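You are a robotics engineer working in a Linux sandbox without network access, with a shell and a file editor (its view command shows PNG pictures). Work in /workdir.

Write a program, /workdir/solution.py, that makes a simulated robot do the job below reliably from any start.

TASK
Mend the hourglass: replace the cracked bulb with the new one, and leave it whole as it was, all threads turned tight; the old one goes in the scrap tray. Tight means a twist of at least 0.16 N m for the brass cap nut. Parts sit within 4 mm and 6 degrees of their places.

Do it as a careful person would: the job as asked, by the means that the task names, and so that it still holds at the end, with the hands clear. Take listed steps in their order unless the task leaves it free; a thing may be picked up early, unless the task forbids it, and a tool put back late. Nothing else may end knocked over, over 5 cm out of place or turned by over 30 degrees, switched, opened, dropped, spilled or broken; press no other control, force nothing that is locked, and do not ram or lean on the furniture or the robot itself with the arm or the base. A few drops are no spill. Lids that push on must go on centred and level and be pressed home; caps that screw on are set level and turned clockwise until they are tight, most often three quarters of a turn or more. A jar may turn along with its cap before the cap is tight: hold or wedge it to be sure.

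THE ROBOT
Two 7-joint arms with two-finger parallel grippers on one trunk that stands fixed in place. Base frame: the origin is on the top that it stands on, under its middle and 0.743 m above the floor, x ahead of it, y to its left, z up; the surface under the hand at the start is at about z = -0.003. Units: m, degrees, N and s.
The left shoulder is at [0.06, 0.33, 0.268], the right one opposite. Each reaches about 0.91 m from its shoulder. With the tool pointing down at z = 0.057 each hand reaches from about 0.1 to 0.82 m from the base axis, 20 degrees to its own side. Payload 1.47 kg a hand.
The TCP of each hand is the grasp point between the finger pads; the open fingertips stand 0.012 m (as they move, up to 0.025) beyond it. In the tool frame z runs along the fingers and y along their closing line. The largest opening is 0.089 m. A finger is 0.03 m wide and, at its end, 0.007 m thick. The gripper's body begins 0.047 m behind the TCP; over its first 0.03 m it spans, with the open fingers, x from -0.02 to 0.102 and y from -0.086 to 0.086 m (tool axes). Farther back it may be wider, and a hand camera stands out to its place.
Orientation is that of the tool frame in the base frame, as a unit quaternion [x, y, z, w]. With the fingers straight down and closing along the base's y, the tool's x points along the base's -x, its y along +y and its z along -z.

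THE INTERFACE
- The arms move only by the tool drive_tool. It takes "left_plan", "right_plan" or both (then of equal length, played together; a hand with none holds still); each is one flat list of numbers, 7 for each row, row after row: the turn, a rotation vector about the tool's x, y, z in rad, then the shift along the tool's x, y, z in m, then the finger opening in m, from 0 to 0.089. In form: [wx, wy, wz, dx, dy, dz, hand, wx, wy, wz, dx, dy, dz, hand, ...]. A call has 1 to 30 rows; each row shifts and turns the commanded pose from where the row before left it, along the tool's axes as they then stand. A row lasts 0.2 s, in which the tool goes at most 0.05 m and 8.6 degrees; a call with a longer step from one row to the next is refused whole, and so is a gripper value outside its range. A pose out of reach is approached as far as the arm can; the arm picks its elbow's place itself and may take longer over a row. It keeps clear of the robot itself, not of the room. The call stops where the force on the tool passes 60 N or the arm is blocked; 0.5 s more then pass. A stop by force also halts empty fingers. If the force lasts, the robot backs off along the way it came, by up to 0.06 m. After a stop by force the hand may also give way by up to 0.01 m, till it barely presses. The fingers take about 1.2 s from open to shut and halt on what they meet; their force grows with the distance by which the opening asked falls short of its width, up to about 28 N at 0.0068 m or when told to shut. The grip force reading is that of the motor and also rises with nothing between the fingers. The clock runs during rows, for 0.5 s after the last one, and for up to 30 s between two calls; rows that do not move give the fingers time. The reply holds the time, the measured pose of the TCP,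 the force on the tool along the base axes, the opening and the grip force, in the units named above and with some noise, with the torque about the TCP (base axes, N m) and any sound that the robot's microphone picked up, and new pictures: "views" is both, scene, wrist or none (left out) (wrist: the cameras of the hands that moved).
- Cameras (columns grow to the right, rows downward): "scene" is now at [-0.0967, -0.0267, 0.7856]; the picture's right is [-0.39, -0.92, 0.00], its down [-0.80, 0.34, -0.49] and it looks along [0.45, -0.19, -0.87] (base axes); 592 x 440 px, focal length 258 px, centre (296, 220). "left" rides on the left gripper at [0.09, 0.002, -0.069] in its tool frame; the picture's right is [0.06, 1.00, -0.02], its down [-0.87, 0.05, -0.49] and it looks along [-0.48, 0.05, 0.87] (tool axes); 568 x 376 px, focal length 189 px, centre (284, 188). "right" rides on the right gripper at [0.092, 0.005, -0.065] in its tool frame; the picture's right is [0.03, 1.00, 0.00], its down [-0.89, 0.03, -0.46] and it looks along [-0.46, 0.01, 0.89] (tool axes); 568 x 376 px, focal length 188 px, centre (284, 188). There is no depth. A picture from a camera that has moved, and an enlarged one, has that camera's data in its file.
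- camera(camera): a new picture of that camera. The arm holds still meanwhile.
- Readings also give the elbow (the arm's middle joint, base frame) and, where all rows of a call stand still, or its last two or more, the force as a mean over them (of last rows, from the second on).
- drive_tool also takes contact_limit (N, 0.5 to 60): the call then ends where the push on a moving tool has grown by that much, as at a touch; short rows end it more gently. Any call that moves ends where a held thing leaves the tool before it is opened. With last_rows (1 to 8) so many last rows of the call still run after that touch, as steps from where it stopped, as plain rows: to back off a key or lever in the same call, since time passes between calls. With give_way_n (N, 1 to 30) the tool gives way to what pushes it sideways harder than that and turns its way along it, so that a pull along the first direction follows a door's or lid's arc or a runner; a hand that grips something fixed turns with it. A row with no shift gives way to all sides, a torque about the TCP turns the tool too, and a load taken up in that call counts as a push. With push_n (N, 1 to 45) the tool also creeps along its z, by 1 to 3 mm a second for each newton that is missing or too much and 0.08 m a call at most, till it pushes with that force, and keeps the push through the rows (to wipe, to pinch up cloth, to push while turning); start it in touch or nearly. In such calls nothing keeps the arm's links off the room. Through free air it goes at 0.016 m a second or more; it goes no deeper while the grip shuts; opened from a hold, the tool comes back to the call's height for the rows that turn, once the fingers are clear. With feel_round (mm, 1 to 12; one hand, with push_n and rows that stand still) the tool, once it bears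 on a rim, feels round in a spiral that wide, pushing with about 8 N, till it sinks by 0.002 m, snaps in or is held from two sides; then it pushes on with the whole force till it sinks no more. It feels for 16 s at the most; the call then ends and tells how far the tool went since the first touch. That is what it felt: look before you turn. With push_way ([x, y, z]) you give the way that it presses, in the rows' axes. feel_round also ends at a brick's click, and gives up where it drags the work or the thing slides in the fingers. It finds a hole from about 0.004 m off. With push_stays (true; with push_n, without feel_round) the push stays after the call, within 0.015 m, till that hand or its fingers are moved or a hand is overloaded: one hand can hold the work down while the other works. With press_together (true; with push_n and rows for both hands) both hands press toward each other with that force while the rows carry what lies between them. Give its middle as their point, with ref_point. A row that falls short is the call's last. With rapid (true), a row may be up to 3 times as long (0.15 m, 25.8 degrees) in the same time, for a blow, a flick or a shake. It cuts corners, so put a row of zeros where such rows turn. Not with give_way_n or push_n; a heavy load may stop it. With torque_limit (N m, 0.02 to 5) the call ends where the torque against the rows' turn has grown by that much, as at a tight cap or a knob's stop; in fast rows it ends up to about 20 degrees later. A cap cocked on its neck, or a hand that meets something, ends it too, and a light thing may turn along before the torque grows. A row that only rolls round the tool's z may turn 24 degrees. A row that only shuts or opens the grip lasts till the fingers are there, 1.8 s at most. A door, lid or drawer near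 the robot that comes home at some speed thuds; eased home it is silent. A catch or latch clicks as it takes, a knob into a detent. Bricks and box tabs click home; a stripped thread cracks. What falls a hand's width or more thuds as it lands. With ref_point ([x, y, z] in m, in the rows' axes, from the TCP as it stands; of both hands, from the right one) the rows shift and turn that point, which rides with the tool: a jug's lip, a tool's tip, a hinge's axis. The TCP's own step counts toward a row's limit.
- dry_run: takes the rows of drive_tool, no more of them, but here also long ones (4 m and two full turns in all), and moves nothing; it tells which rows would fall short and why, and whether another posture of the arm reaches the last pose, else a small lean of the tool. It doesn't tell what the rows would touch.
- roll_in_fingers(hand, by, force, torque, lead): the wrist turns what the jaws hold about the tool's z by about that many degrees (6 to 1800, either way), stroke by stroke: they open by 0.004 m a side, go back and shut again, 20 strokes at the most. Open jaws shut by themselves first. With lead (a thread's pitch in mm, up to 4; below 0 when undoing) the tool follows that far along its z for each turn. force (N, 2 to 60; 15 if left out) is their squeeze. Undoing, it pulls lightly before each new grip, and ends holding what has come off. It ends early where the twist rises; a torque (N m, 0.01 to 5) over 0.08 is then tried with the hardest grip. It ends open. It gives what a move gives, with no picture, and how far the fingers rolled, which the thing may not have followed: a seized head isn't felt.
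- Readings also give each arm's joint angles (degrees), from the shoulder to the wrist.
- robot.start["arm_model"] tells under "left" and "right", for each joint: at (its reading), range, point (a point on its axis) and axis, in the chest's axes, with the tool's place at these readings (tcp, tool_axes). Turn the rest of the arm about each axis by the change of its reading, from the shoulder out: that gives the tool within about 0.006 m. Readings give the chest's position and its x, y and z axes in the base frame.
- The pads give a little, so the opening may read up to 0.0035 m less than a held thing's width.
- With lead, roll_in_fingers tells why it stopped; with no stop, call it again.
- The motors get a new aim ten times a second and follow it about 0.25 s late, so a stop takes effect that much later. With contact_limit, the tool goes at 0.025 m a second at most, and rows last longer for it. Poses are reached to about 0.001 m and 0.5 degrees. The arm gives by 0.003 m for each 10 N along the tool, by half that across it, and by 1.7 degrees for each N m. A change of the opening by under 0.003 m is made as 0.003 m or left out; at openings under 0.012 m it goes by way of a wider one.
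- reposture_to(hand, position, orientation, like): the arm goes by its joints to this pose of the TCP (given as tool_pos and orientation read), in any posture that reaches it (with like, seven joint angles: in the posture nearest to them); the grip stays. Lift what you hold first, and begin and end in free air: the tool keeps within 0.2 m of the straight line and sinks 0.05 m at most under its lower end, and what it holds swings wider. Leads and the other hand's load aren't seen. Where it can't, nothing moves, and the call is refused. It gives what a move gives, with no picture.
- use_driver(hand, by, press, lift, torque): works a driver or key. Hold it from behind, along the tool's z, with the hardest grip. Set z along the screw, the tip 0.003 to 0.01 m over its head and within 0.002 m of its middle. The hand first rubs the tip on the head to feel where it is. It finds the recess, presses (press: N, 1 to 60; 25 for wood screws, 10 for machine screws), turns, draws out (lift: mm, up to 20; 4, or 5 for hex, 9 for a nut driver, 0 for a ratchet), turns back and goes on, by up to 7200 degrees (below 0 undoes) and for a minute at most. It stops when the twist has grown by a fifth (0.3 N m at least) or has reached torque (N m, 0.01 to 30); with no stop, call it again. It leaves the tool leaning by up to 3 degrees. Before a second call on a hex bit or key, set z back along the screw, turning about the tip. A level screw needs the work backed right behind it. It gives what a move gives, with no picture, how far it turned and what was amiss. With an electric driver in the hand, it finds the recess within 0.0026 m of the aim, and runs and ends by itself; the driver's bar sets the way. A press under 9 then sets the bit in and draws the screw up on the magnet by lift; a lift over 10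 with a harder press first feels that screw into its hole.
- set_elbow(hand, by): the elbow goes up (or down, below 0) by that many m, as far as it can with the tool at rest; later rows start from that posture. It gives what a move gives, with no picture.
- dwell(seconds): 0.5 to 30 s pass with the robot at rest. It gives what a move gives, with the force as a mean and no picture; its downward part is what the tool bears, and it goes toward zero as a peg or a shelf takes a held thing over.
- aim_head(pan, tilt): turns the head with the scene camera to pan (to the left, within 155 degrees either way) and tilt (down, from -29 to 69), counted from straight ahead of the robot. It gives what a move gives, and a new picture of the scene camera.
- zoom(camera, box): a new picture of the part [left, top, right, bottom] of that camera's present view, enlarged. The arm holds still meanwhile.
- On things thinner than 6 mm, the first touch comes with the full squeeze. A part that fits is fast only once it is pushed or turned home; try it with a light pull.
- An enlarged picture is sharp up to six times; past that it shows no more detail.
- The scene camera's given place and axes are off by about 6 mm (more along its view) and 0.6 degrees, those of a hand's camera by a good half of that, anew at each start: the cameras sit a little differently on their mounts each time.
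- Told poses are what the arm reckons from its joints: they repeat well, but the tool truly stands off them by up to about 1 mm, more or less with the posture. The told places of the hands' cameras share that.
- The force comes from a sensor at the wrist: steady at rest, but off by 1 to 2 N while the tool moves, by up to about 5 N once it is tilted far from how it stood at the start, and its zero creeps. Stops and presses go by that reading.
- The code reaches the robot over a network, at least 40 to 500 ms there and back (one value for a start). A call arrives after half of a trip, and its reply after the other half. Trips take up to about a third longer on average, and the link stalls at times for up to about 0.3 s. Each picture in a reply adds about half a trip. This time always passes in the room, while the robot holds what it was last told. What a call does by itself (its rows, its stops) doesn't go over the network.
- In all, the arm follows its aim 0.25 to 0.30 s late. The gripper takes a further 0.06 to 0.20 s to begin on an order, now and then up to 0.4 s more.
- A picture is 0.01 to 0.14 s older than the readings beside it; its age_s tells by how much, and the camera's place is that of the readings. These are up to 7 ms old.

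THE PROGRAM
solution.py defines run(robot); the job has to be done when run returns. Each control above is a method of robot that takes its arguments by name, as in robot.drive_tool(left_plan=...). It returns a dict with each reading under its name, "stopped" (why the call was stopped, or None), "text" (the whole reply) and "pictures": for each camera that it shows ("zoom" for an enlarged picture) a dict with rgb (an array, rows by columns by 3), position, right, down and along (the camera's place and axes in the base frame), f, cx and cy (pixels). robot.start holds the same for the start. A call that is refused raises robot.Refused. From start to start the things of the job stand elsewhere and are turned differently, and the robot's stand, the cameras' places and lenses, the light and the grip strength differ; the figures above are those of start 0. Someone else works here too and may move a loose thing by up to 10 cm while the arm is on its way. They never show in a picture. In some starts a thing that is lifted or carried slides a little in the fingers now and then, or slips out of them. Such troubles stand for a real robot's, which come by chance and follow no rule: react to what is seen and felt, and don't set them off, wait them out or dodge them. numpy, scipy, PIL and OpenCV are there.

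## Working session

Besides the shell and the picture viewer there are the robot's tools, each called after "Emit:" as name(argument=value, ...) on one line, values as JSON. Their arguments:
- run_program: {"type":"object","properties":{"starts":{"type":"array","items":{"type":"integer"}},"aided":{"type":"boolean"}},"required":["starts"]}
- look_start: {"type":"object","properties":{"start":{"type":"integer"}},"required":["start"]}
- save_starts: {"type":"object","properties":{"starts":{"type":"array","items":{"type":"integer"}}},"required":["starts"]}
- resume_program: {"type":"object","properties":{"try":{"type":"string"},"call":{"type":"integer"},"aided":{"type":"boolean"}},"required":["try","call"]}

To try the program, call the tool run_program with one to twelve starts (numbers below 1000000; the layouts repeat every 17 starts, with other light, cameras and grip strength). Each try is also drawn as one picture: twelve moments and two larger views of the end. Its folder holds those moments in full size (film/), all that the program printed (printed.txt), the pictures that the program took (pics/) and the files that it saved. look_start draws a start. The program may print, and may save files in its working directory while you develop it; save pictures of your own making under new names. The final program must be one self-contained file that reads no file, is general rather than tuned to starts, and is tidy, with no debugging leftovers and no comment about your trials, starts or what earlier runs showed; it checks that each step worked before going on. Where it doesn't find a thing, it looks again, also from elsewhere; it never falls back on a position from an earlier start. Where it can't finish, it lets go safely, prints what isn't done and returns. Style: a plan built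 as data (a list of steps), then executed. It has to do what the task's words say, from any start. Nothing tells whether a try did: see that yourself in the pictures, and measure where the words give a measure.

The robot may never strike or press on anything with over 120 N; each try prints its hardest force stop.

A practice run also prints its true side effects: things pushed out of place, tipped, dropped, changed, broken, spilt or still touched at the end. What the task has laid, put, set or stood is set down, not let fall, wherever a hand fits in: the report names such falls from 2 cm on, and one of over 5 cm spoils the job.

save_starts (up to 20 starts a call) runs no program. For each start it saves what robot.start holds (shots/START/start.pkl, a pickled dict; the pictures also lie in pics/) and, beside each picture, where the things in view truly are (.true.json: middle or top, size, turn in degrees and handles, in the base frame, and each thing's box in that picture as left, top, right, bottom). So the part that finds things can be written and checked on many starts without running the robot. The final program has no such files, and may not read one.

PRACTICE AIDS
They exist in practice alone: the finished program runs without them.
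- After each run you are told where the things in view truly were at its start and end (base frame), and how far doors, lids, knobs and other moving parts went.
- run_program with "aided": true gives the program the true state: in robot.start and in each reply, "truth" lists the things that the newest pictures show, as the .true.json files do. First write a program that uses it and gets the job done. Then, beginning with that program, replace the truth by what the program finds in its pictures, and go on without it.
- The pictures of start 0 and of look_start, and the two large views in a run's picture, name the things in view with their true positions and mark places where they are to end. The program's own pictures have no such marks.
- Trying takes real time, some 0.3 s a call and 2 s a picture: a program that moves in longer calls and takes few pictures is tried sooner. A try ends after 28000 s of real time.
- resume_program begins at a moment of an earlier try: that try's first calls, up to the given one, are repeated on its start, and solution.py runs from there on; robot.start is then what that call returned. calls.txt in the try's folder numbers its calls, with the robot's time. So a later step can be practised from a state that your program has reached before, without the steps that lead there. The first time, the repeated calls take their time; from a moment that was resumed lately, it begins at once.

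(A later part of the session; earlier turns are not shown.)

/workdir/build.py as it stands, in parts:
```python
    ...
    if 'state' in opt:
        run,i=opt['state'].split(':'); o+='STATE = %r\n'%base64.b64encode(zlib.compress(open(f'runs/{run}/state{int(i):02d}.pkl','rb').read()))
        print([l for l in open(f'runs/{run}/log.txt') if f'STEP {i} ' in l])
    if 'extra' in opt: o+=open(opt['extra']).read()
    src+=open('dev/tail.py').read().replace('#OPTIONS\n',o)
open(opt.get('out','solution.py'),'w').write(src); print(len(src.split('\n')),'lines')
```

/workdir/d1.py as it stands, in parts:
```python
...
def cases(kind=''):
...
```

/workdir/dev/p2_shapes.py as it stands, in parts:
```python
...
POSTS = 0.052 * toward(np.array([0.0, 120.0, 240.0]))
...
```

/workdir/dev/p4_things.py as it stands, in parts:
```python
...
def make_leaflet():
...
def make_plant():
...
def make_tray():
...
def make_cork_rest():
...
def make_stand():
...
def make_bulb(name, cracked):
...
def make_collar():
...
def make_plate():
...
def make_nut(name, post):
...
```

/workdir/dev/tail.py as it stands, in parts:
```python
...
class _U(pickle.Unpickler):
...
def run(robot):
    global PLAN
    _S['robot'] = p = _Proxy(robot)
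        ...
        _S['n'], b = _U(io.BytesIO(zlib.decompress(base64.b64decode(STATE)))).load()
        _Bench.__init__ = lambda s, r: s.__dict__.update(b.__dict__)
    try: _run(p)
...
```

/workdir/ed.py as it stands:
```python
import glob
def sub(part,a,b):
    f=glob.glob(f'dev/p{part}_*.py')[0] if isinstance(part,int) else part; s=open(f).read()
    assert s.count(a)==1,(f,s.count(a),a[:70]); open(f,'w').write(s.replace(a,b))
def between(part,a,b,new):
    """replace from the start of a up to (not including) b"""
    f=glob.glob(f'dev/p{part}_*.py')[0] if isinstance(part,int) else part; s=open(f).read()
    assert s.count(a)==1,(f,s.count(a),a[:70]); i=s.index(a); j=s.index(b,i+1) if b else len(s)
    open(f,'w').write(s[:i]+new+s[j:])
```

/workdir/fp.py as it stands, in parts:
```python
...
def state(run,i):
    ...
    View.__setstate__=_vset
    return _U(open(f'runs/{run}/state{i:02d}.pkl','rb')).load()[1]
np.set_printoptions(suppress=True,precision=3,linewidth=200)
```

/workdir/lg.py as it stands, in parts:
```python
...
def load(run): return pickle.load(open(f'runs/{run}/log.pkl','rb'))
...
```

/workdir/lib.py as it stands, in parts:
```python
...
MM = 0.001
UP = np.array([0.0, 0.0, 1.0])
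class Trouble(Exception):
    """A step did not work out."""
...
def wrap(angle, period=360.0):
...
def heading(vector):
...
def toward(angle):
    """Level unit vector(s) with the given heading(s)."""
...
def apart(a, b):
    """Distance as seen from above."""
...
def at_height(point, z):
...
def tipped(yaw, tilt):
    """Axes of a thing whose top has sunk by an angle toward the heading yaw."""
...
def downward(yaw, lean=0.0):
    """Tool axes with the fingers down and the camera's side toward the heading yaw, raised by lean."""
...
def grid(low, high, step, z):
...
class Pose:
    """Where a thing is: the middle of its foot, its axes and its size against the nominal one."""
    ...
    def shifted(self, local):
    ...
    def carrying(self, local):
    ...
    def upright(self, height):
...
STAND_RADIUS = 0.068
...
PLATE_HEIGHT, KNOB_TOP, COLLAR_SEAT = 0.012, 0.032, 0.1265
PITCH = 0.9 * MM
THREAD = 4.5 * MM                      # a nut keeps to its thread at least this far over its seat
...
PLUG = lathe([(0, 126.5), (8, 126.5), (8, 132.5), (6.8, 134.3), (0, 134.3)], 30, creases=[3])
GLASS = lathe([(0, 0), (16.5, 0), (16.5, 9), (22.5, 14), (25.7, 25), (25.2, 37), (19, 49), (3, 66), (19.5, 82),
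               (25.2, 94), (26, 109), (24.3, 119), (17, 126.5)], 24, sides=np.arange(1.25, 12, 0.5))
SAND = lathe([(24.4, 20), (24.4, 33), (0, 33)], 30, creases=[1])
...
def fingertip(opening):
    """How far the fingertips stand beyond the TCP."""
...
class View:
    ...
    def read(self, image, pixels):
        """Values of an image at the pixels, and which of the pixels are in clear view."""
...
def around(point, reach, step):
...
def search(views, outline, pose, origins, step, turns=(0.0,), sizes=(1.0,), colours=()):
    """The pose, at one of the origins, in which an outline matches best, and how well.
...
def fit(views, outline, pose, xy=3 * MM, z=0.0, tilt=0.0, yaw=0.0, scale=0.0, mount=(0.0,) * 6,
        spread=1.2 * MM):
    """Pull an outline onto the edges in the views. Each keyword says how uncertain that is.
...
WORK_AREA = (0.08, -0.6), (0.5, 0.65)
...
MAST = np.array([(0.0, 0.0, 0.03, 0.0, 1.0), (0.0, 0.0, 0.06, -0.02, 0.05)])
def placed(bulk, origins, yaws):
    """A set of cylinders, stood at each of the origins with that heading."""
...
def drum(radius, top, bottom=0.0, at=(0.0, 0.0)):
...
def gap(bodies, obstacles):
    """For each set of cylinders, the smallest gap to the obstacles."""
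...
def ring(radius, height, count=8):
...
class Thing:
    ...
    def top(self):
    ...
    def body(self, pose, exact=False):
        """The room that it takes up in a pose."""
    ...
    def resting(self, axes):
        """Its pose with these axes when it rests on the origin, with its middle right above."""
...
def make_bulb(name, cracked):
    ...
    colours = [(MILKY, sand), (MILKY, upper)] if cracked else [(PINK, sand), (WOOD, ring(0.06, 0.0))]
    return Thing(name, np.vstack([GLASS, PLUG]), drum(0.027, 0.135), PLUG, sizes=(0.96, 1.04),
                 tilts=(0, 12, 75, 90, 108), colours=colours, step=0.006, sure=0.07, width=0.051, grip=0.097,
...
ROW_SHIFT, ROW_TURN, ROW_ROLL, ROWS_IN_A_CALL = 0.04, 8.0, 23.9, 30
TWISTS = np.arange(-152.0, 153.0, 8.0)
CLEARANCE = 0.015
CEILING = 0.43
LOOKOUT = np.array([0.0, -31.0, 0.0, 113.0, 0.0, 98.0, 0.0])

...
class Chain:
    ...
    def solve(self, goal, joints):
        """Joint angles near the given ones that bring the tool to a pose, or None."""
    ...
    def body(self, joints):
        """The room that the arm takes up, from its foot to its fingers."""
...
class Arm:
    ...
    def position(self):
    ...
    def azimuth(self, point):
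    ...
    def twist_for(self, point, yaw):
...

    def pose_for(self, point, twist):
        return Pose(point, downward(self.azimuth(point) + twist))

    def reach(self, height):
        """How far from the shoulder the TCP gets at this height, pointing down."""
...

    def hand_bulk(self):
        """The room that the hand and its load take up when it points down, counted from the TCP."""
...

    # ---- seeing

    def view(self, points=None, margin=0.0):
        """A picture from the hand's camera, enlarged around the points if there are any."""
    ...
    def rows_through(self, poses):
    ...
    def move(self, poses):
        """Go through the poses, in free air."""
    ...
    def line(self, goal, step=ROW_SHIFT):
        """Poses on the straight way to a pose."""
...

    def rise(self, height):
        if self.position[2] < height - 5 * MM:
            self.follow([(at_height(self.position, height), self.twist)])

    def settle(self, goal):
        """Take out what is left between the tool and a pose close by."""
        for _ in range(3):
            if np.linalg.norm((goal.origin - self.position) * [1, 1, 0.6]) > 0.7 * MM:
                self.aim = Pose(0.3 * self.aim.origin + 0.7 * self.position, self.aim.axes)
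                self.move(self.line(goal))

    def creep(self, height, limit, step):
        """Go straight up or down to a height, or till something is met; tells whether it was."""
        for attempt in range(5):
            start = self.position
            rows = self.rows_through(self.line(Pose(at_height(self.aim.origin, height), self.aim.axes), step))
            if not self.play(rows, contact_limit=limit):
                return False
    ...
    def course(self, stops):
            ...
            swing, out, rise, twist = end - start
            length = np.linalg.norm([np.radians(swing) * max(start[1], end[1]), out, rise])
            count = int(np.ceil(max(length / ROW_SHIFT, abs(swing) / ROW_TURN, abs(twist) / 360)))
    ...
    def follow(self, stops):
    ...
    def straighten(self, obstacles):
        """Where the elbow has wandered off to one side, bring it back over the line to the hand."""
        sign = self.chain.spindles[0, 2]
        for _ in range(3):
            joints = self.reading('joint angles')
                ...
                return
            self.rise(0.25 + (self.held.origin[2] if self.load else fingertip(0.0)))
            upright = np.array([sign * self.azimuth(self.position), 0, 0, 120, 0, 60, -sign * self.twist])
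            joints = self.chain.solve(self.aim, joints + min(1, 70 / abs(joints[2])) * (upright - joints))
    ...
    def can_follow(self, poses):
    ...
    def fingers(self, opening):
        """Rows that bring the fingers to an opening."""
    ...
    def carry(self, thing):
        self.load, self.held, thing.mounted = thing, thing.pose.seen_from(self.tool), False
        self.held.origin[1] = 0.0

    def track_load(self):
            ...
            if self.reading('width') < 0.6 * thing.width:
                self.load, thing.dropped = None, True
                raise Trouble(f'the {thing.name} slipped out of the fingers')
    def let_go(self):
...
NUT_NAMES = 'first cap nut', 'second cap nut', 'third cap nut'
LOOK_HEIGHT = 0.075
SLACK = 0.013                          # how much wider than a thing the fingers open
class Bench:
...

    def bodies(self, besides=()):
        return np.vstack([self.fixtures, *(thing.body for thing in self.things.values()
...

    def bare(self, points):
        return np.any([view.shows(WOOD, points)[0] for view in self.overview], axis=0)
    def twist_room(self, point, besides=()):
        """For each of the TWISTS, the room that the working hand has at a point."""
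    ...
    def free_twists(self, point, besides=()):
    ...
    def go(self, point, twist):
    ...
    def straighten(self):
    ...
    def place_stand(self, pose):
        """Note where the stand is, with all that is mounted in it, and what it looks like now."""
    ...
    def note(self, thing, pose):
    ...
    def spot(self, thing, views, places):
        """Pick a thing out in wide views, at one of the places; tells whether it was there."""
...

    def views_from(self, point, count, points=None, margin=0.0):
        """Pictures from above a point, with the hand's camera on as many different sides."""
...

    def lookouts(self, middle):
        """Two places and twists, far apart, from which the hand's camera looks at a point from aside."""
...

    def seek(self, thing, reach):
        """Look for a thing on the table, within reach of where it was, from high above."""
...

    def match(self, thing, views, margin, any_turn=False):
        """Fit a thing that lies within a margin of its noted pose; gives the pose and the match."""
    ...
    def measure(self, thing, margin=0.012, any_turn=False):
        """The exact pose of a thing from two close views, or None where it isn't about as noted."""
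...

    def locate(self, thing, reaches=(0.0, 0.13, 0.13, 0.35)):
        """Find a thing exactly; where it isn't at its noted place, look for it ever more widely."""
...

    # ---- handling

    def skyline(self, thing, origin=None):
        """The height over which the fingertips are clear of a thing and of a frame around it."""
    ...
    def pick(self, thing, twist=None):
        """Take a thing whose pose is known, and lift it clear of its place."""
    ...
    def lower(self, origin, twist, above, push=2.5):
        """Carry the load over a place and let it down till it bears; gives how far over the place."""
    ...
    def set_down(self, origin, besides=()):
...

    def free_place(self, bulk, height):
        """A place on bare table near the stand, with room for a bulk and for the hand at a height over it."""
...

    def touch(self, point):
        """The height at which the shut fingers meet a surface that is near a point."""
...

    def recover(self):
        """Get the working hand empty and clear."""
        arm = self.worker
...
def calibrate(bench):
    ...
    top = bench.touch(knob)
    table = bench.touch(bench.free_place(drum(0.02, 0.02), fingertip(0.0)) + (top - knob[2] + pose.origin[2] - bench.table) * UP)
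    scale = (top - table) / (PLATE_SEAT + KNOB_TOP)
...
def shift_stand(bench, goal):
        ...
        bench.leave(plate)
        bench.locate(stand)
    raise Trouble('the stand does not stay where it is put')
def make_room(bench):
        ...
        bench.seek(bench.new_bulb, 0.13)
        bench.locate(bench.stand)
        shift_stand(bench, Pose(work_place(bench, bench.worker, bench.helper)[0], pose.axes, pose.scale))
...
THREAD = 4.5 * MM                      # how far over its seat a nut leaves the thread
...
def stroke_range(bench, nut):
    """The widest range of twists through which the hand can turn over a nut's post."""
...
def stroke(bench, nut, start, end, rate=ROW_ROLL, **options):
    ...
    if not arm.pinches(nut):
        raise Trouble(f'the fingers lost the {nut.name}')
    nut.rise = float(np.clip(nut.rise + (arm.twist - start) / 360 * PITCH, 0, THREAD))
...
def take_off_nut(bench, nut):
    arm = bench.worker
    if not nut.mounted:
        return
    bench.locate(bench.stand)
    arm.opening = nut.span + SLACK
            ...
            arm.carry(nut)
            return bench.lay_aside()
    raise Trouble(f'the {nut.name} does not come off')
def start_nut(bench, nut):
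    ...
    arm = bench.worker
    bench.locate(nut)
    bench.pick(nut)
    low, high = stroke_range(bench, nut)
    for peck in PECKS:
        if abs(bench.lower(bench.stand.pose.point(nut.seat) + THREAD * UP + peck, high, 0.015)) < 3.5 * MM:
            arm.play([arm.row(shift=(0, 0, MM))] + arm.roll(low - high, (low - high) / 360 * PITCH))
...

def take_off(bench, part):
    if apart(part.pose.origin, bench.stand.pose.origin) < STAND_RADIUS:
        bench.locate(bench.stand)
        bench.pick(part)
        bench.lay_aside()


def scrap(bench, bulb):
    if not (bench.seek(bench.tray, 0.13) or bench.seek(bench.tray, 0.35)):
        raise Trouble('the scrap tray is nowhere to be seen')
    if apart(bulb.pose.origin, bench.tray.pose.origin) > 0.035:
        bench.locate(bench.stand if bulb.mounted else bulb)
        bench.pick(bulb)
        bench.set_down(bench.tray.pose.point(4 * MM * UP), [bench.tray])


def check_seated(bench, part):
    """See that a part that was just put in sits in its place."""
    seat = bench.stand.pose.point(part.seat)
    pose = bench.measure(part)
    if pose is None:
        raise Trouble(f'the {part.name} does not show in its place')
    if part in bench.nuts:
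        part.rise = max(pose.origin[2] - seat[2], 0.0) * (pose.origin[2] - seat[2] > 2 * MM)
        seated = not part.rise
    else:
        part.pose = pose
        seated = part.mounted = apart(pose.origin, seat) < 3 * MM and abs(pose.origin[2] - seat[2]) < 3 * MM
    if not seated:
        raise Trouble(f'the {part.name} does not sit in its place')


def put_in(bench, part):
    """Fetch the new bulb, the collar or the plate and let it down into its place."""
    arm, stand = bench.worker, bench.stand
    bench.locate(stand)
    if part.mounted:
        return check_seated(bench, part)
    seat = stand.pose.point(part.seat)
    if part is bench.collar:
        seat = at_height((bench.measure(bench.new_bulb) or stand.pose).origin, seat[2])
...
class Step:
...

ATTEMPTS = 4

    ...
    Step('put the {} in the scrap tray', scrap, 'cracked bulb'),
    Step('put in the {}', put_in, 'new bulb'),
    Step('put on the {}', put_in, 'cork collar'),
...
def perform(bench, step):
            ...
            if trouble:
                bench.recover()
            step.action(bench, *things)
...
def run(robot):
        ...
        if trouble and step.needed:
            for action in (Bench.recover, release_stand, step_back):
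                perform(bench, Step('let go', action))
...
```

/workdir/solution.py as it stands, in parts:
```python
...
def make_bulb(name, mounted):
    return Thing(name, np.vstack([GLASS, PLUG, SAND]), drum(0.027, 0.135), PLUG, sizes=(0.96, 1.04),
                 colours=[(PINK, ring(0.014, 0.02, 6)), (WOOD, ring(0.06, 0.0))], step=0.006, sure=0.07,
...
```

```bash
cd /workdir && cat > e2.py <<'E'
from ed import *
sub(4,'np.vstack([GLASS, PLUG])','np.vstack([GLASS, PLUG, SAND])')
# ---- arm
between(5,'    def hand_bulk(self):','    # ---- seeing','''    def hand_bulk(self, lean):
        """The room that the hand and its load take up, counted from the TCP."""
        half = (self.load.width if self.load else self.opening) / 2
        pairs = [(0.009, half + 0.005, 0.008, 0.02, -0.025), (-0.009, half + 0.005, 0.008, 0.02, -0.025),
                 (0, half + 0.014, 0.022, 0.05, 0.012), (0, 0.035, 0.032, 0.11, 0.047)]
        bulk = np.vstack([*(drum(*size, (x, side * y)) for x, y, *size in pairs for side in (-1, 1)),
                          *(drum(0.046, z + 0.04, z) for z in np.arange(0.06, 0.29, 0.04)),
                          drum(0.036, 0.115, 0.047, (0.078, 0))])
        centres = np.column_stack([bulk[:, :2], bulk[:, 3:].mean(1)])
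        bulk += (centres @ tipped(0, -lean).T - centres)[:, [0, 1, 1, 2, 2]]
        if self.load:
            return np.vstack([bulk, self.load.body(Pose(np.zeros(3), downward(0, lean)).carrying(self.held))])
        return bulk

    def room(self, points, twists, obstacles, lean=0.0):
        """The gap between the hand and the obstacles at these places and twists."""
        return gap(placed(self.hand_bulk(lean), points, self.azimuth(points) + twists), obstacles)

''')
sub(5,'''    def pose_for(self, point, twist):
        return Pose(point, downward(self.azimuth(point) + twist))''','''    def pose_for(self, point, twist, lean=0.0):
        return Pose(point, downward(self.azimuth(point) + twist, lean))''')
between(5,'    def rise(self, height):','    def settle(','''    def rise(self, height):
        if self.position[2] < height - 5 * MM:
            self.follow([(at_height(self.position, height), self.twist)])

    def backed_off(self, height):
        """The aim, moved to a height: along the fingers where they are steep, else straight up."""
        way = self.aim.axes[:, 2] if self.aim.tilt > 150 else UP
        return Pose(self.aim.origin + (height - self.aim.origin[2]) * way / way[2], self.aim.axes)

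    def unlean(self):
        """Lift a leaning hand clear, and point its fingers down again."""
        if self.aim.tilt < 176:
            self.move(self.line(self.backed_off(max(LEANING_HEIGHT, self.position[2])), ROW_SHIFT / 2))
            self.move(self.line(Pose(self.aim.origin, downward(heading(self.aim.axes[:, 1]) + 90))))

''')
sub(5,'''        """Go straight up or down to a height, or till something is met; tells whether it was."""
        for attempt in range(5):
            start = self.position
            rows = self.rows_through(self.line(Pose(at_height(self.aim.origin, height), self.aim.axes), step))
            if not self.play(rows, contact_limit=limit):''','''        """Go up or down to a height, or till something is met; tells whether it was."""
        for attempt in range(5):
            start = self.position
            if not self.play(self.rows_through(self.line(self.backed_off(height), step)), contact_limit=limit):''')
sub(5,'way = self.aim.axes[:, 2] if self.aim.tilt > 150 else UP','way = self.aim.axes[:, 2] if 150 < self.aim.tilt < 172 else UP')
sub(5,'along the fingers where they are steep, else straight up','along the fingers where they slant a little, else plumb')
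sub(5,'CEILING = 0.43\n','CEILING, LEANING_HEIGHT = 0.43, 0.27\n')
sub(5,'length = np.linalg.norm([np.radians(swing) * max(start[1], end[1]), out, rise])',
 'across = np.hypot(np.radians(swing) * max(start[1], end[1]), out)\n            length = np.hypot(across * (CARE if self.load else 1), rise)')
sub(5,'TWISTS = np','CARE = 2.5                             # how many times slower the hand goes across with a load\nTWISTS = np')
sub(5,'self.rise(0.25 + (self.held.origin[2] if self.load else fingertip(0.0)))','self.rise(0.25 - self.hand_bulk(0)[:, 3].min())')
sub(5,'self.load, thing.dropped = None, True','self.load, thing.lost = None, True')
sub(5,'''        self.held.origin[1] = 0.0
''','''        self.held.origin[1] -= self.held.point(thing.grip * UP)[1]
''')
# ---- bench
between(6,'    def bodies(self','    def bare(','''    def bodies(self, besides=(), exact=False):
        known = [thing for thing in self.things.values() if thing.pose and not thing.lost]
        return np.vstack([self.fixtures, *(thing.body(thing.pose, exact) for thing in known
                                           if thing not in (*besides, self.worker.load))])

    def obstacles(self, besides=(), exact=False):
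        """What the working hand has to keep clear of."""
        return np.vstack([self.bodies(besides, exact), self.helper.body, drum(0.085, 0.6, at=self.worker.shoulder)])

''')
between(6,'    def views_from(','    def lookouts(','''    def views_from(self, point, count, points, margin):
        """Pictures of the points from a place above them, with the hand's camera on as many sides."""
        arm = self.worker
        self.straighten()
        places = point + np.arange(0, max(0.3 - point[2], MM), 0.02)[:, None] * UP
        rooms = np.array([np.median(self.twist_room(place)) for place in places])
        point = places[np.argmax(rooms >= min(CLEARANCE, rooms.max() - 3 * MM))]
        free = self.free_twists(point)
        cameras = point + 0.09 * toward(arm.azimuth(point) + free) + 0.07 * UP
        sights = np.linspace(at_height(point, points[:, 2].max()), cameras, 20)[4:]
        hidden = gap(placed(drum(0.01, 0.0), sights, 0), self.bodies()).min(0) < 0
        choices = [[np.abs(wrap(free - first - 360 * k / count)).argmin() for k in range(count)] for first in free]
        choice = min(choices, key=lambda i: np.linalg.norm(toward(free[i]).sum(0)) + hidden[i].sum()
                     + 0.001 * abs(free[i[0]] - arm.twist) + 0.002 * np.abs(free[i]).max())
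        views = []
        for twist in sorted(free[choice], reverse=bool(arm.twist > free[choice].mean())):
            self.go(point, twist)
            views.append(arm.view(points, margin))
        return views

''')
between(6,'    def seek(self','    def match(','''    def wide_views(self, middle):
        """Two pictures of the table around a point, from high above."""
        arm = self.worker
        self.straighten()
        arm.rise(0.25)
        arm.opening = 0.088
        views = []
        for point, twist in self.lookouts(at_height(middle, self.table + 0.3)):
            self.go(point, twist)
            views.append(arm.view())
        return views

    def seek(self, thing, reach):
        """Look for a thing that stands on the table within reach of where it was."""
        middle = at_height(thing.pose.origin, self.table)
        return self.spot(thing, self.wide_views(middle), around(middle, reach, thing.step))

''')
between(6,'    def locate(self','    # ---- handling','''    def confirm(self, thing, any_turn=False):
        """Tell whether a thing stands about where it is noted, and note its exact pose."""
        pose = self.measure(thing, 0.02 if thing is self.stand else 0.012, any_turn)
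        if pose:
            self.note(thing, pose.upright(thing.pose.origin[2]))
        return pose is not None

    def find_stand(self):
        stand = self.stand
        if not (self.confirm(stand)
                or any(self.seek(stand, reach) and self.confirm(stand, True) for reach in (0.13, 0.13, 0.35))):
            raise Trouble('the stand is nowhere to be seen')

''')
between(6,'    def free_place(self','    def touch(','''    def free_places(self, radius, height):
        """Places on bare table with room for a thing and for the hand at a height over it, best first."""
        arm, obstacles = self.worker, self.obstacles()
        places = grid(*WORK_AREA, 0.015, self.table)
        places = places[np.abs(apart(places, arm.shoulder) - 0.43) < 0.16]
        places = places[self.bare(places[:, None] + ring(radius + 0.02, 0.0, 12)).mean(1) > 0.8]
        if not len(places):
            raise Trouble('there is no bare table in reach')
        room = np.array([arm.room(places + height * UP, twist, obstacles) for twist in TWISTS[::4]])
        wants = [0.045 - gap(placed(drum(radius, height), places, 0), obstacles),
                 np.maximum(CLEARANCE - room, 0).mean(0) / 2,
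                 (0.22 - apart(places, MAST[0])) / 3, (0.25 - apart(places, self.helper.shoulder)) / 3]
        return places[np.argsort(apart(places, self.stand.pose.origin) + 20 * np.maximum(wants, 0).sum(0))]

''')
between(6,'\n    def recover(self):',None,'')
open('dev/p7_fallen.py','w').write('''# ---------------------------------------------------------------- parts that have fallen or were moved

SLANT = -15                            # how the hand leans to get in beside something tall


def best_rest(part, views, places, step, tilt, colours=()):
    """The pose with that tilt, resting on one of the places, in which a part matches best, and how well."""
    yaws = np.arange(0, 360, np.degrees(2.5 * step / (part.height * abs(np.sin(np.radians(tilt))) + 1e-6)))
    poses = [part.resting(tipped(yaw, tilt)) for yaw in yaws]
    return max((search(views, part.outline, pose, places + pose.origin, step, colours=colours) for pose in poses),
               key=lambda found: found[1])


def footholds(bench, part, middle):
    """Places around a point on which a part may rest: on the table and on the things that stand there."""
    places = around(at_height(middle, bench.table), 0.16, part.step)
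    others = np.vstack([bench.bodies([part], exact=part is not bench.plate), bench.worker.body[:1], bench.helper.body[:1]])
    decks = [places[apart(places, deck) < deck[2]] + (deck[4] - bench.table) * UP for deck in others if deck[4] < 0.2]
    places = np.unique(np.vstack([places, *decks]), axis=0)
    return places[gap(placed(drum(4 * MM, 0.01, MM), places, 0), others) > 0]


def examine(bench, part):
    """Tell from close by whether a part is where it was spotted, and note how it lies."""
    floor, step = part.bottom, 0.6 * part.step
    look = at_height(floor, max(bench.skyline(part), floor[2] + part.height) + LOOK_HEIGHT)
    views = bench.views_from(look, 2, part.middle[None], max(part.height / 2, part.bulk[0, 2]) + 0.012)
    rests = [best_rest(part, views, around(floor, 0.011, step), step, tilt)[0] for tilt in part.tilts]
    part.pose, score = max((fit(views, part.outline, pose, z=3 * MM, tilt=3, yaw=6, spread=step) for pose in rests),
                           key=lambda found: found[1] + 0.04 * (found[0].tilt < 8))
    if part.askew:
        return score > 0.3
    part.pose = part.pose.upright(floor[2] if abs(part.pose.origin[2] - floor[2]) < 3 * MM else part.pose.origin[2])
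    return bench.confirm(part, any_turn=True)


def back_in_seat(bench, part):
    """Tell whether a part that was lost over the stand has fallen into its own place there."""
    seat = bench.stand.pose.shifted(part.seat)
    play = THREAD * (part in bench.nuts)
    if apart(part.pose.origin, seat.origin) < 0.05:
        part.pose = seat.shifted(play * UP)
        pose = bench.measure(part)
        if pose and apart(pose.origin, seat.origin) < 3 * MM and abs(pose.origin[2] - seat.origin[2] - play) < play + 3 * MM:
            part.mounted, part.rise = True, float(np.clip(pose.origin[2] - seat.origin[2], 0, play))
            bench.place_stand(bench.stand.pose)
    return part.mounted


def hunt(bench, part, last):
    """Search the table for a part, first around its last place and then farther out."""
    tried = [MAST[0]]
    for offset in (np.zeros(3), *ring(0.17, 0.0, 6)):
        with suppress(Trouble):
            views = bench.wide_views(np.clip((last + offset)[:2], *WORK_AREA))
            places = footholds(bench, part, last + offset)
            for _ in range(2):
                fresh = places[np.min([apart(places, place) for place in tried], axis=0) > 0.015]
                part.pose, score = max((best_rest(part, views, fresh, part.step, tilt, part.colours)
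                                        for tilt in part.tilts), key=lambda found: found[1])
                if score < part.sure:
                    break
                tried.append(part.middle)
                if examine(bench, part):
                    return True
    return False


def locate(bench, part):
    """Find a loose part exactly, wherever and however it lies."""
    last = part.pose
    if part.lost or part.askew or not bench.confirm(part):
        part.lost = True
        if not (back_in_seat(bench, part) or hunt(bench, part, last.origin)):
            part.pose = last
            raise Trouble(f'the {part.name} is nowhere to be seen')
        part.lost = False


def is_handy(bench, part):
    """Whether a part is in its seat, or stands where the hand gets at it from straight above."""
    bench.worker.opening = part.span + SLACK
    return part.mounted or not part.askew and bench.twist_room(part.grasp, [part]).max() > 4 * MM


def gather(bench, part):
    """Pick up a part that lies askew or in a tight spot, if possible with the camera toward its top."""
    arm, grasp, axis = bench.worker, part.grasp, part.pose.axes[:, 2]
    arm.opening = part.span + SLACK
    asides = np.arange(-180, 180, 180 if part.height * apart(axis, UP) > 0.05 else 15)
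    twists = arm.twist_for(grasp, heading(axis) + asides)
    misfit = (2e-5 * np.abs(asides) + 4 * MM * np.abs(toward(asides)[:, 1])) * apart(axis, UP)
    merits = {(twist, lean): min(room, 8 * MM) - wrong - 2e-4 * abs(lean) - 1e-6 * abs(twist) - (abs(twist) > 160)
              for lean in (0, SLANT)
              for twist, wrong, room in zip(twists, misfit, arm.room(grasp, twists, bench.obstacles([part], True), lean))}
    twist, lean = max(merits, key=merits.get)
    if merits[twist, lean] < -0.012:
        raise Trouble(f'the hand does not get at the {part.name}')
    axes, tip = arm.pose_for(grasp, twist, lean).axes, fingertip(part.span)
    goal = Pose(grasp - tip * (UP + axes[:, 2]) + 0.014 * abs(axes[2, 0]) * UP, axes)
    high = goal.shifted((goal.origin[2] - LEANING_HEIGHT) * UP)
    bench.go(high.origin, arm.twist_for(high.origin, goal.yaw))
    arm.move(arm.line(high))
    arm.settle(high)
    if arm.creep(goal.origin[2], 3, 5 * MM) and arm.position[2] > goal.origin[2] + 4 * MM:
        raise Trouble(f'something is in the way of the fingers at the {part.name}')
    arm.play(arm.fingers(0.0))
    arm.carry(part)
    if arm.creep(arm.position[2] + 0.03, 7, 4 * MM):
        arm.let_go()
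        raise Trouble(f'the {part.name} does not come up')
    arm.unlean()


def can_lean(bench, way, twist):
    """Whether the working arm gets through these poses and keeps clear of everything."""
    arm = bench.worker
    joints = arm.natural_joints(way[0].origin, twist)
    for pose in way:
        joints = arm.chain.solve(pose, joints)
        if joints is None or joints[3] > 168 or abs(joints[2]) > 60:
            return False
        if gap(arm.chain.body(joints)[6:-4], bench.obstacles()[:-1]) < CLEARANCE / 2:
            return False
    return True


def lay_down(bench, place, twist, lean):
    """Let the load down with its middle over a place and the hand leaning, if the arm can."""
    arm, part = bench.worker, bench.worker.load
    hand = arm.pose_for(place, twist, lean)
    goal = place + part.resting(hand.axes @ arm.held.axes).origin - hand.axes @ arm.held.origin
    high = Pose(at_height(goal, LEANING_HEIGHT), hand.axes)
    twist = arm.twist_for(goal, arm.azimuth(place) + twist)
    way = [arm.pose_for(high.origin, twist, lean / 2), high, Pose(goal + 0.025 * UP, hand.axes)]
    if abs(twist) > TWISTS[-1] or not can_lean(bench, way, twist):
        return False
    bench.go(high.origin, twist)
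    if not arm.can_follow([high, Pose(goal, hand.axes)]):
        return False
    for pose in way[1:]:
        arm.move(arm.line(pose, ROW_SHIFT / 2))
    arm.creep(goal[2] - 0.015, 2.5, 1.5 * MM)
    arm.let_go()
    part.lost = True
    arm.creep(arm.position[2] + 0.05, 8, 5 * MM)
    arm.unlean()
    return True


def stand_up(bench):
    """Set the load down in the open, with the hand leaning so that it comes as near upright as may be."""
    arm, part = bench.worker, bench.worker.load
    axis = arm.held.axes[:, 2]
    wanted = wrap(np.degrees(np.arctan2(axis[0], -axis[2])) - 20) + 20
    backward = wanted < -45
    lean = 0.0 if backward else min(wanted, 95 if part.grip > 0.09 else 50)
    places = bench.free_places(max(part.height / 2, part.bulk[0, 2]) + 0.01, part.grip + fingertip(0.0))[:200:8]
    options = list(product(places, (100, -100, 130, -130) if backward else (70, -70, 100, -100, 35, -35, 0)))
    for place, twist in options:
        room = arm.room(place + (part.grip + 0.02) * UP, twist, bench.obstacles(), lean)
        if room > CLEARANCE and lay_down(bench, place, twist, lean):
            return
    if not any(lay_down(bench, place, twist, 0.0) for place, twist in options):
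        raise Trouble(f'there is no room to lay the {part.name} down')


def lay_aside(bench):
    """Set the load down where it is easy to pick up again."""
    arm = bench.worker
    bench.straighten()
    if arm.load.askew:
        stand_up(bench)
    else:
        bench.set_down(bench.free_places(arm.load.bulk[0, 2], arm.held.origin[2])[0])


def retrieve(bench, part):
    """Find a loose part and, where it lies askew or in a tight spot, stand it up in the open."""
    for _ in range(6):
        locate(bench, part)
        if is_handy(bench, part):
            return
        gather(bench, part)
        lay_aside(bench)
    raise Trouble(f'the {part.name} does not stay upright')


def free_hand(bench):
    """Get the working hand empty and clear."""
    arm = bench.worker
    if arm.load:
        arm.creep(arm.position[2] + 0.02, 8, 3 * MM)
        arm.unlean()
        lay_aside(bench)
    arm.let_go()
    arm.unlean()
    arm.rise(LEANING_HEIGHT)
''')
sub(5,'''        sign = self.chain.spindles[0, 2]
''','')
sub(5,'upright = np.array([sign * self.azimuth(self.position), 0, 0, 120, 0, 60, -sign * self.twist])','upright = self.natural_joints(self.position, self.twist)')
sub(5,'    def reach(self, height):','''    def natural_joints(self, point, twist):
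        """Rough joint angles for a place and twist, with the elbow over the line to the hand."""
        sign = self.chain.spindles[0, 2]
        return np.array([sign * self.azimuth(point), 0, 0, 120, 0, 60, -sign * twist])

    def reach(self, height):''')
# ---- steps
f='dev/p8_steps.py'; s=open(f).read()
s=s.replace('bench.locate(bench.stand)','bench.find_stand()').replace('bench.locate(stand)','bench.find_stand()').replace('bench.lay_aside()','lay_aside(bench)')
s=s.replace('bench.recover()','free_hand(bench)').replace('Bench.recover','free_hand').replace('bench.free_place(drum(0.02, 0.02), fingertip(0.0))','bench.free_places(0.02, fingertip(0.0))[0]')
open(f,'w').write(s)
between(8,'PITCH = 0.9','SNUG, ','')
sub(8,'''        raise Trouble(f'the fingers lost the {nut.name}')''','''        nut.mounted, nut.lost = False, True
        raise Trouble(f'the fingers lost the {nut.name}')''')
sub(8,'''    if not nut.mounted:
        return
    bench.find_stand()''','''    if not is_mounted(bench, nut):
        return
    bench.find_stand()''')
sub(8,'''    bench.locate(nut)
    bench.pick(nut)''','''    bench.pick(nut)''')
sub(8,'''        if abs(bench.lower(bench.stand.pose.point(nut.seat) + THREAD * UP + peck, high, 0.015)) < 3.5 * MM:''','''        if -3 * MM < bench.lower(bench.stand.pose.point(nut.seat) + THREAD * UP + peck, high, 0.017) < 5 * MM:''')
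sub(8,'''    bench.find_stand()
    arm.opening = nut.span + SLACK
    low, high = stroke_range(bench, nut)
    if nut.mounted:''','''    bench.find_stand()
    mounted = is_mounted(bench, nut)
    arm.opening = nut.span + SLACK
    low, high = stroke_range(bench, nut)
    if mounted:''')
between(8,'def take_off(bench, part):','def check_seated','''def take_off(bench, part):
    if is_mounted(bench, part):
        bench.find_stand()
        bench.pick(part)
        lay_aside(bench)


def find_tray(bench):
    if not (bench.seek(bench.tray, 0.13) or bench.seek(bench.tray, 0.35)):
        raise Trouble('the scrap tray is nowhere to be seen')


def scrap(bench, bulb):
    """Stand the cracked bulb in the tray or, where it has fallen over, lay it there lengthwise."""
    arm, tray = bench.worker, bench.tray
    find_tray(bench)
    floor = tray.pose.point(4 * MM * UP)
    if bulb.mounted:
        bench.find_stand()
    else:
        locate(bench, bulb)
    if is_handy(bench, bulb):
        bench.pick(bulb)
    else:
        gather(bench, bulb)
    if not bulb.askew:
        bench.set_down(floor, [tray])
    elif not any(lay_down(bench, floor, twist, 0.0)
                 for twist in sorted(arm.twist_for(floor, tray.pose.yaw + np.array([0, 180])), key=abs)):
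        raise Trouble(f'the hand does not get the {bulb.name} over the scrap tray')


def check_scrapped(bench, bulb):
    find_tray(bench)
    locate(bench, bulb)
    if (np.abs((bulb.middle - bench.tray.pose.origin) @ bench.tray.pose.axes)[:2] > (0.055, 0.028)).any():
        scrap(bench, bulb)
        raise Trouble(f'the {bulb.name} does not stay in the scrap tray')


''')
sub(8,'''    bench.find_stand()
    if part.mounted:
        return check_seated(bench, part)
    seat = stand.pose.point(part.seat)
    if part is bench.collar:
        seat = at_height((bench.measure(bench.new_bulb) or stand.pose).origin, seat[2])
    if part is bench.new_bulb and apart(part.pose.origin, seat) > STAND_RADIUS:
        bench.seek(part, 0.13)
    bench.locate(part)
''','''    if not part.mounted and (part.lost or not is_handy(bench, part)):
        retrieve(bench, part)
    bench.find_stand()
    seat = stand.pose.point(part.seat)
    if part is bench.collar and not part.mounted:
        seat = at_height((bench.measure(bench.new_bulb) or stand.pose).origin, seat[2])
    if part is bench.new_bulb and not part.mounted:
        bench.seek(part, 0.13)
    if is_mounted(bench, part):
        return check_seated(bench, part)
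''')
sub(7,'def free_hand(bench):','''def is_mounted(bench, part):
    """Whether a part is in its place in the stand. A loose one is found and made ready to pick up."""
    if not part.mounted:
        retrieve(bench, part)
    return part.mounted


def free_hand(bench):''')
sub(8,'''    Step('put in the {}', put_in, 'new bulb'),''','''    Step('see that the {} stays in the tray', check_scrapped, 'cracked bulb', needed=False),
    Step('put in the {}', put_in, 'new bulb'),''')
sub(8,'ATTEMPTS = 4','ATTEMPTS = 5')
E
python e2.py && python build.py final out=lib.py && cat mock.py && grep -n "dropped\|\.body\b" dev/p[5-8]*.py | cut -c1-170
```

```text
1910 lines
import sys,pickle,time,numpy as np,lib
from lib import *
from lg import load
import glob,json
RUNS={int(r.split('start')[1]):r[5:] for r in sorted(glob.glob('runs/01[01]_start*'))}
class Robot:
    class Refused(Exception): pass
    def __init__(s,n):
        s.start=pickle.load(open(f'shots/{n}/start.pkl','rb')); s.r=dict(s.start); s.L=load(RUNS[n]); s.t=0; s.calls=0; s.pics=0
        s.ch={k:Chain(s.r['arm_model'][k],s.r['chest position']) for k in('left','right')}
    def rep(s,**k): s.calls+=1; return {**s.r,'stopped':None,'text':'',**k}
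    def pic(s,side):
        tag='s0scene' if side=='scene' else 's1' if s.r[side+'_joint angles'][0]>10 else 's0'; s.pics+=1
        c=[c for c in s.L if c['tag']==tag and (side=='scene' or c['side']==side)][0]
        return c
    def camera(s,camera): return s.rep(pictures={camera:s.pic(camera) if s.calls>1 else s.start['pictures'][camera]})
    def aim_head(s,**k): return s.rep(pictures={'scene':s.pic('scene')})
    def zoom(s,camera,box):
        assert 0<=box[0]<box[2]<=568 and 0<=box[1]<box[3]<=376,box
        return s.rep(pictures={'zoom':s.pic(camera)})
    def dry_run(s,**k): return s.rep()
    def put(s,side,p,q):
        s.r[side+'_tool_pos']=p.origin; s.r[side+'_orientation']=Rotation.from_matrix(p.axes).as_quat(); s.r[side+'_joint angles']=q
    def reposture_to(s,hand,position,like,orientation):
        s.put(hand,s.ch[hand].forward(np.array(like))[0],like); s.t+=3.5; return s.rep()
    def drive_tool(s,**k):
        side='left' if 'left_plan' in k else 'right'; rows=np.reshape(k[side+'_plan'],(-1,7)); assert 0<len(rows)<=30
        p=Pose(np.array(s.r[side+'_tool_pos']),Rotation.from_quat(s.r[side+'_orientation']).as_matrix()); q=np.array(s.r[side+'_joint angles'])
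        for r in rows:
            w=np.degrees(r[:3]); assert np.linalg.norm(r[3:6])<=.05 and 0<=r[6]<=.089,r
            assert np.linalg.norm(w)<8.6 or (abs(w[2])<24 and np.abs(w[:2]).max()<1e-3 and np.abs(r[3:5]).max()<1e-5),(w,r)
            p=p.carrying(Pose(r[3:6],turned(w)))
        if p.tilt>179:
            a=B.worker if B.worker.side==side else B.helper; sg=s.ch[side].spindles[0,2]; q=np.array([sg*a.azimuth(p.origin),0,0,120,0,60,-sg*a.twist_for(p.origin,p.yaw)])
        q2=s.ch[side].solve(p,q)
        if q2 is None: print('   no IK',p.origin.round(3)); q2=q
        s.put(side,p,q2); s.t+=.8+.2*len(rows)
        if rows[-1,6]>0: s.r[side+'_width']=s.o=rows[-1,6]
        else: s.r[side+'_width']=s.o-.014
        s.r[side+'_force']=[0,0,k.get('push_n',0)]
        if 'torque_limit' in k and CUR[0].rise<=0: return s.rep(stopped='torque')
        return s.rep()
creep0=Arm.creep
def creep(self,h,limit,step):
    f=sys._getframe(1).f_code.co_name; g=sys._getframe(2).f_code.co_name
    if f=='touch': creep0(self,h+.0186,limit,step); return True
    if f=='lower' and limit!=3: creep0(self,h+.012,limit,step); return True
    if f=='is_threaded' and (g=='start_nut' or CUR[0].rise<THREAD): return True
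    return creep0(self,h,limit,step)
Arm.creep=creep; search0,fit0=lib.search,lib.fit
for n in map(int,sys.argv[1:]):
    R=Robot(n); B=Bench(R); lib.search,lib.fit=search0,fit0; out=[]
    for i,st in enumerate(PLAN):
        CUR=[B.things[st.thing]] if st.thing else []; t0=time.time()
        try: st.action(B,*CUR)
        except Trouble as e: print('   TROUBLE',st,e); break
        if i==0:
            import sv; T=sv.layout(n); h=T['hourglass stand']; out.append('views %d walls %s'%(len(B.overview),(B.fixtures[2:,1]+[5,-5]).round(2))+' err '+str([int(1e3*apart(B.things[k].pose.origin,sv.cen(T[m]))) if m in T and B.things[k].pose else None for k,m in (('stand','hourglass stand'),('new bulb','new bulb'),('scrap tray','scrap'),('cork rest','cork rest'))])+' %.0fs'%(time.time()-t0))
            B.place_stand(Pose(np.array([*h['centre'][:2],-.003]),turned((h['yaw']+90)*UP),h['size'][0]/.136))
            lib.search=lambda v,o,p,*a,**k:(p,.9); lib.fit=lambda v,o,p,**k:(p,.9)
        if i==1: out.append('%s %s'%(B.worker.side,B.helper.rest[[0,2]]))
        if i==3: out.append('shift %s'%(B.stand.pose.origin-B.home.origin)[:2].round(2))
        if 4<=i<=8: out.append(str(CUR[0].pose.origin[:2].round(2)))
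        if st.action is hold_stand: out.append('hold %d %s %.0fs'%(0,B.helper.reading('joint angles').round(),time.time()-t0))
        if i==3 or st.action is hold_stand: B.worker.opening=.033; out.append(str([int(np.ptp(stroke_range(B,k))) for k in B.nuts]))
    print(n%17,*out,'t%.0f calls %d pics %d'%(R.t,R.calls,R.pics))
dev/p5_arm.py:108:        return self.chain.body(self.reading('joint angles'))
dev/p5_arm.py:139:            return np.vstack([bulk, self.load.body(Pose(np.zeros(3), downward(0, lean)).carrying(self.held))])
dev/p5_arm.py:312:        return gap(np.array([self.chain.body(step)[3:] for step in way]), obstacles).min()
dev/p6_bench.py:34:        return np.vstack([self.fixtures, *(thing.body(thing.pose, exact) for thing in known
dev/p6_bench.py:39:        return np.vstack([self.bodies(besides, exact), self.helper.body, drum(0.085, 0.6, at=self.worker.shoulder)])
dev/p6_bench.py:87:                           self.worker.body[:1], self.helper.body[:1]])
dev/p7_fallen.py:17:    others = np.vstack([bench.bodies([part], exact=part is not bench.plate), bench.worker.body[:1], bench.helper.body[:1]])
dev/p7_fallen.py:123:        if gap(arm.chain.body(joints)[6:-4], bench.obstacles()[:-1]) < CLEARANCE / 2:
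dev/p8_steps.py:58:        crowding = np.maximum(0.15 - gap(helper.chain.body(joints)[:, None], work), 0)
dev/p8_steps.py:245:    fixed = np.vstack([things, worker.body[:-5]])
dev/p8_steps.py:260:        body = helper.chain.body(low)[3:]
dev/p8_steps.py:261:        room = min(gap(body, fixed), gap(body[-6:], helper.body[:1]), helper.room_on_way(high, crowd),
```

```bash
cd /workdir && cat > dev/upgrade.py <<'E'
def _upgrade(b):
    fresh = [make_leaflet(), make_tray(), make_stand(), make_cork_rest(), make_plant(), make_plate(), make_collar(), make_bulb('cracked bulb', True), make_bulb('new bulb', False), *(make_nut(n, p) for n, p in zip(NUT_NAMES, POSTS))]
    for f in fresh:
        t = b.things[f.name]; old = dict(t.__dict__)
        t.__dict__.update({**f.__dict__, **{k: old[k] for k in ('sizes', 'mounted', 'rise', 'pose')}, 'lost': old.get('lost', old.get('dropped'))})
    if b.stand.pose: b.place_stand(b.stand.pose)
    return b
E
python - <<'E'
from ed import *
sub('build.py',"src+=open('dev/tail.py').read().replace('#OPTIONS\\n',o)","src+=open('dev/tail.py').read().replace('#OPTIONS\\n',open('dev/upgrade.py').read()+o)")
sub('build.py',"""o+='STATE = %r\\n'%base64.b64encode(zlib.compress(open(f'runs/{run}/state{int(i):02d}.pkl','rb').read()))""","""o+='STATE = %r\\n'%base64.b64encode(zlib.compress(open(f'runs/{run}/'+(f'state{int(i):02d}' if i.isdigit() else i)+'.pkl','rb').read()))""")
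sub('dev/tail.py',"        _Bench.__init__ = ","        _upgrade(b); _Bench.__init__ = ")
sub('fp.py',"    return _U(open(f'runs/{run}/state{i:02d}.pkl','rb')).load()[1]","    return _upgrade(_U(open(f'runs/{run}/'+(i if isinstance(i,str) else f'state{i:02d}')+'.pkl','rb')).load()[1])\nexec(open('dev/upgrade.py').read())")
E
cat > d7.py <<'E'
from d1 import *
import time,sys
for r,name,d,close,t in cases(sys.argv[1]):
    c=np.array(t['centre'])
    if c[2]>.1 and 'nut' in name: continue
    b=state(r,'drop%d'%d['n']); part=b.things[name]; t0=time.time(); vs=views(d); last=part.pose.origin
    places=footholds(b,part,last); o=[]; tried=[MAST[0]]
    for k in range(2):
        fresh = places[np.min([apart(places, place) for place in tried], axis=0) > 0.015]
        part.pose,s=max((best_rest(part,vs,fresh,part.step,tilt,part.colours) for tilt in part.tilts),key=lambda f:f[1]); tried.append(part.middle)
        o.append('%.2f t%.0f e%.0f'%(s,part.pose.tilt,np.linalg.norm(part.middle-c)*1e3))
        if not k: first=part.pose
    part.pose=first; t1=time.time()
    if close and np.linalg.norm(part.middle-c)<.02:
        vs=views(close); floor,step=part.bottom,.6*part.step
        R=[fit(vs,part.outline,best_rest(part,vs,around(floor,.011,step),step,tilt)[0],z=3*MM,tilt=3,yaw=6,spread=step) for tilt in part.tilts]
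        part.pose,s=max(R,key=lambda f:f[1]+.04*(f[0].tilt<8))
        o.append('close '+' '.join('%.2f'%f[1] for f in R)+' -> t%.0f e%.1f'%(part.pose.tilt,apart(part.middle,c)*1e3))
    print(r[9:],name[:5],'t%d d%.2f |'%(t['tilt'],apart(c,last)),' | '.join(o),'%.0f+%.0fs'%(t1-t0,time.time()-t1))
E
python d7.py nut > v/a.txt & python d7.py bulb > v/b.txt; wait; cat v/a.txt v/b.txt
```

```text
0 first t86 d0.05 | 0.53 t0 e1 | 0.23 t90 e157 | close 0.50 0.37 0.36 0.32 -> t2 e1.7 1+1s
0 secon t0 d0.01 | 0.54 t0 e3 | 0.38 t0 e89 | close 0.58 0.39 0.34 0.32 -> t0 e0.7 1+1s
0 third t0 d0.01 | 0.51 t0 e1 | 0.42 t0 e157 | close 0.63 0.37 0.35 0.31 -> t1 e0.4 1+1s
1 first t0 d0.00 | 0.47 t0 e3 | 0.28 t90 e136 | close 0.55 0.38 0.34 0.35 -> t1 e0.9 1+1s
1 secon t136 d0.01 | 0.60 t0 e1 | 0.42 t90 e162 | close 0.42 0.37 0.64 0.31 -> t134 e0.9 1+1s
1 third t136 d0.11 | 0.42 t137 e3 | 0.39 t0 e239 | close 0.53 0.48 0.69 0.60 -> t136 e0.8 1+1s
2 secon t90 d0.08 | 0.48 t0 e4 | 0.26 t90 e104 | close 0.44 0.63 0.31 0.37 -> t88 e1.6 1+1s
2 third t0 d0.00 | 0.50 t0 e3 | 0.22 t90 e115 | close 0.64 0.41 0.31 0.48 -> t0 e0.7 1+1s
3 first t0 d0.05 | 0.48 t0 e2 | 0.37 t90 e203 | close 0.68 0.33 0.29 0.48 -> t1 e0.6 1+1s
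3 secon t136 d0.05 | 0.46 t0 e1 | 0.36 t137 e223 | close 0.41 0.40 0.67 0.41 -> t135 e0.7 1+1s
5 first t180 d0.05 | 0.64 t0 e1 | 0.42 t90 e181 | close 0.61 0.39 0.41 0.74 -> t177 e0.6 2+1s
5 secon t90 d0.10 | 0.43 t90 e193 | 0.42 t0 e2 3+0s
5 third t90 d0.04 | 0.51 t0 e5 | 0.43 t137 e169 | close 0.43 0.66 0.38 0.32 -> t90 e0.4 3+1s
7 first t0 d0.05 | 0.39 t0 e3 | 0.24 t90 e137 | close 0.50 0.39 0.27 0.26 -> t0 e0.4 2+1s
7 secon t0 d0.00 | 0.54 t0 e1 | 0.30 t137 e228 | close 0.52 0.31 0.35 0.38 -> t0 e0.3 1+1s
7 third t0 d0.01 | 0.53 t0 e2 | 0.24 t90 e220 | close 0.55 0.31 0.32 0.38 -> t1 e0.6 2+1s
10 first t90 d0.17 | 0.48 t137 e2 | 0.42 t0 e281 | close 0.47 0.62 0.46 0.31 -> t90 e0.3 2+1s
10 secon t137 d0.00 | 0.46 t0 e3 | 0.24 t90 e212 | close 0.40 0.47 0.64 0.30 -> t135 e0.6 2+1s
10 third t90 d0.02 | 0.43 t0 e3 | 0.25 t90 e172 | close 0.45 0.62 0.32 0.34 -> t89 e1.0 2+1s
11 first t136 d0.02 | 0.53 t0 e4 | 0.18 t90 e186 | close 0.39 0.33 0.60 0.44 -> t135 e0.8 1+1s
11 secon t0 d0.00 | 0.49 t0 e4 | 0.27 t90 e216 | close 0.51 0.34 0.35 0.34 -> t2 e0.5 1+1s
12 first t0 d0.26 | 0.52 t0 e223 | 0.24 t90 e93 1+0s
12 third t180 d0.03 | 0.66 t0 e1 | 0.21 t90 e171 | close 0.49 0.29 0.37 0.65 -> t177 e0.4 1+1s
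14 first t0 d0.06 | 0.48 t0 e1 | 0.27 t137 e201 | close 0.50 0.41 0.31 0.39 -> t1 e0.6 1+1s
14 secon t137 d0.05 | 0.45 t0 e4 | 0.25 t137 e242 | close 0.53 0.33 0.59 0.42 -> t136 e0.7 1+1s
14 third t0 d0.02 | 0.51 t0 e1 | 0.20 t0 e138 | close 0.57 0.35 0.35 0.38 -> t1 e0.4 1+1s
15 first t90 d0.04 | 0.54 t0 e2 | 0.45 t137 e271 | close 0.34 0.49 0.33 0.32 -> t90 e1.6 1+1s
15 third t137 d0.04 | 0.60 t0 e2 | 0.32 t137 e240 | close 0.37 0.35 0.65 0.26 -> t135 e1.0 1+1s
0 crack t81 d0.12 | 0.37 t90 e12 | 0.27 t108 e248 | close 0.17 0.12 0.20 0.23 0.18 -> t92 e3.2 9+3s
0 new b t90 d0.10 | 0.18 t90 e73 | 0.18 t108 e51 15+0s
1 crack t90 d0.08 | 0.49 t90 e3 | 0.27 t90 e16 | close 0.10 0.13 0.24 0.42 0.24 -> t91 e1.5 8+3s
2 new b t0 d0.06 | 0.09 t90 e72 | 0.09 t75 e206 12+0s
3 crack t90 d0.12 | 0.53 t90 e2 | 0.30 t12 e64 | close 0.08 0.10 0.23 0.48 0.19 -> t90 e1.7 9+4s
3 new b t90 d0.14 | 0.26 t90 e3 | 0.25 t90 e68 | close 0.07 0.10 0.23 0.54 0.20 -> t88 e0.7 9+4s
5 crack t90 d0.02 | 0.44 t90 e3 | 0.24 t75 e18 | close 0.12 0.10 0.18 0.42 0.23 -> t91 e1.9 6+4s
7 crack t90 d0.03 | 0.47 t90 e3 | 0.39 t108 e44 | close 0.10 0.12 0.22 0.44 0.19 -> t89 e0.6 28+3s
7 new b t0 d0.00 | 0.26 t0 e4 | 0.24 t90 e61 | close 0.53 0.22 0.21 0.13 0.14 -> t0 e0.6 10+3s
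10 crack t90 d0.01 | 0.44 t90 e5 | 0.31 t108 e26 | close 0.09 0.13 0.21 0.47 0.21 -> t90 e1.3 18+4s
10 new b t90 d0.14 | 0.33 t90 e5 | 0.25 t90 e34 | close 0.11 0.12 0.22 0.55 0.23 -> t88 e2.5 8+4s
11 crack t111 d0.09 | 0.36 t75 e5 | 0.23 t90 e20 | close 0.12 0.13 0.27 0.22 0.40 -> t110 e0.1 9+3s
11 new b t90 d0.32 | 0.10 t108 e389 | 0.10 t75 e422 21+0s
14 crack t90 d0.10 | 0.43 t90 e4 | 0.29 t75 e52 | close 0.11 0.22 0.24 0.39 0.19 -> t90 e1.3 15+3s
14 new b t90 d0.12 | 0.17 t75 e64 | 0.17 t12 e55 8+0s
15 crack t111 d0.12 | 0.34 t75 e7 | 0.26 t108 e16 | close 0.11 0.16 0.29 0.30 0.41 -> t111 e0.8 7+3s
15 new b t0 d0.00 | 0.26 t0 e2 | 0.22 t90 e73 | close 0.50 0.24 0.12 0.18 0.15 -> t0 e0.7 9+3s
16 new b t0 d0.00 | 0.13 t90 e53 | 0.10 t90 e52 8+0s
```

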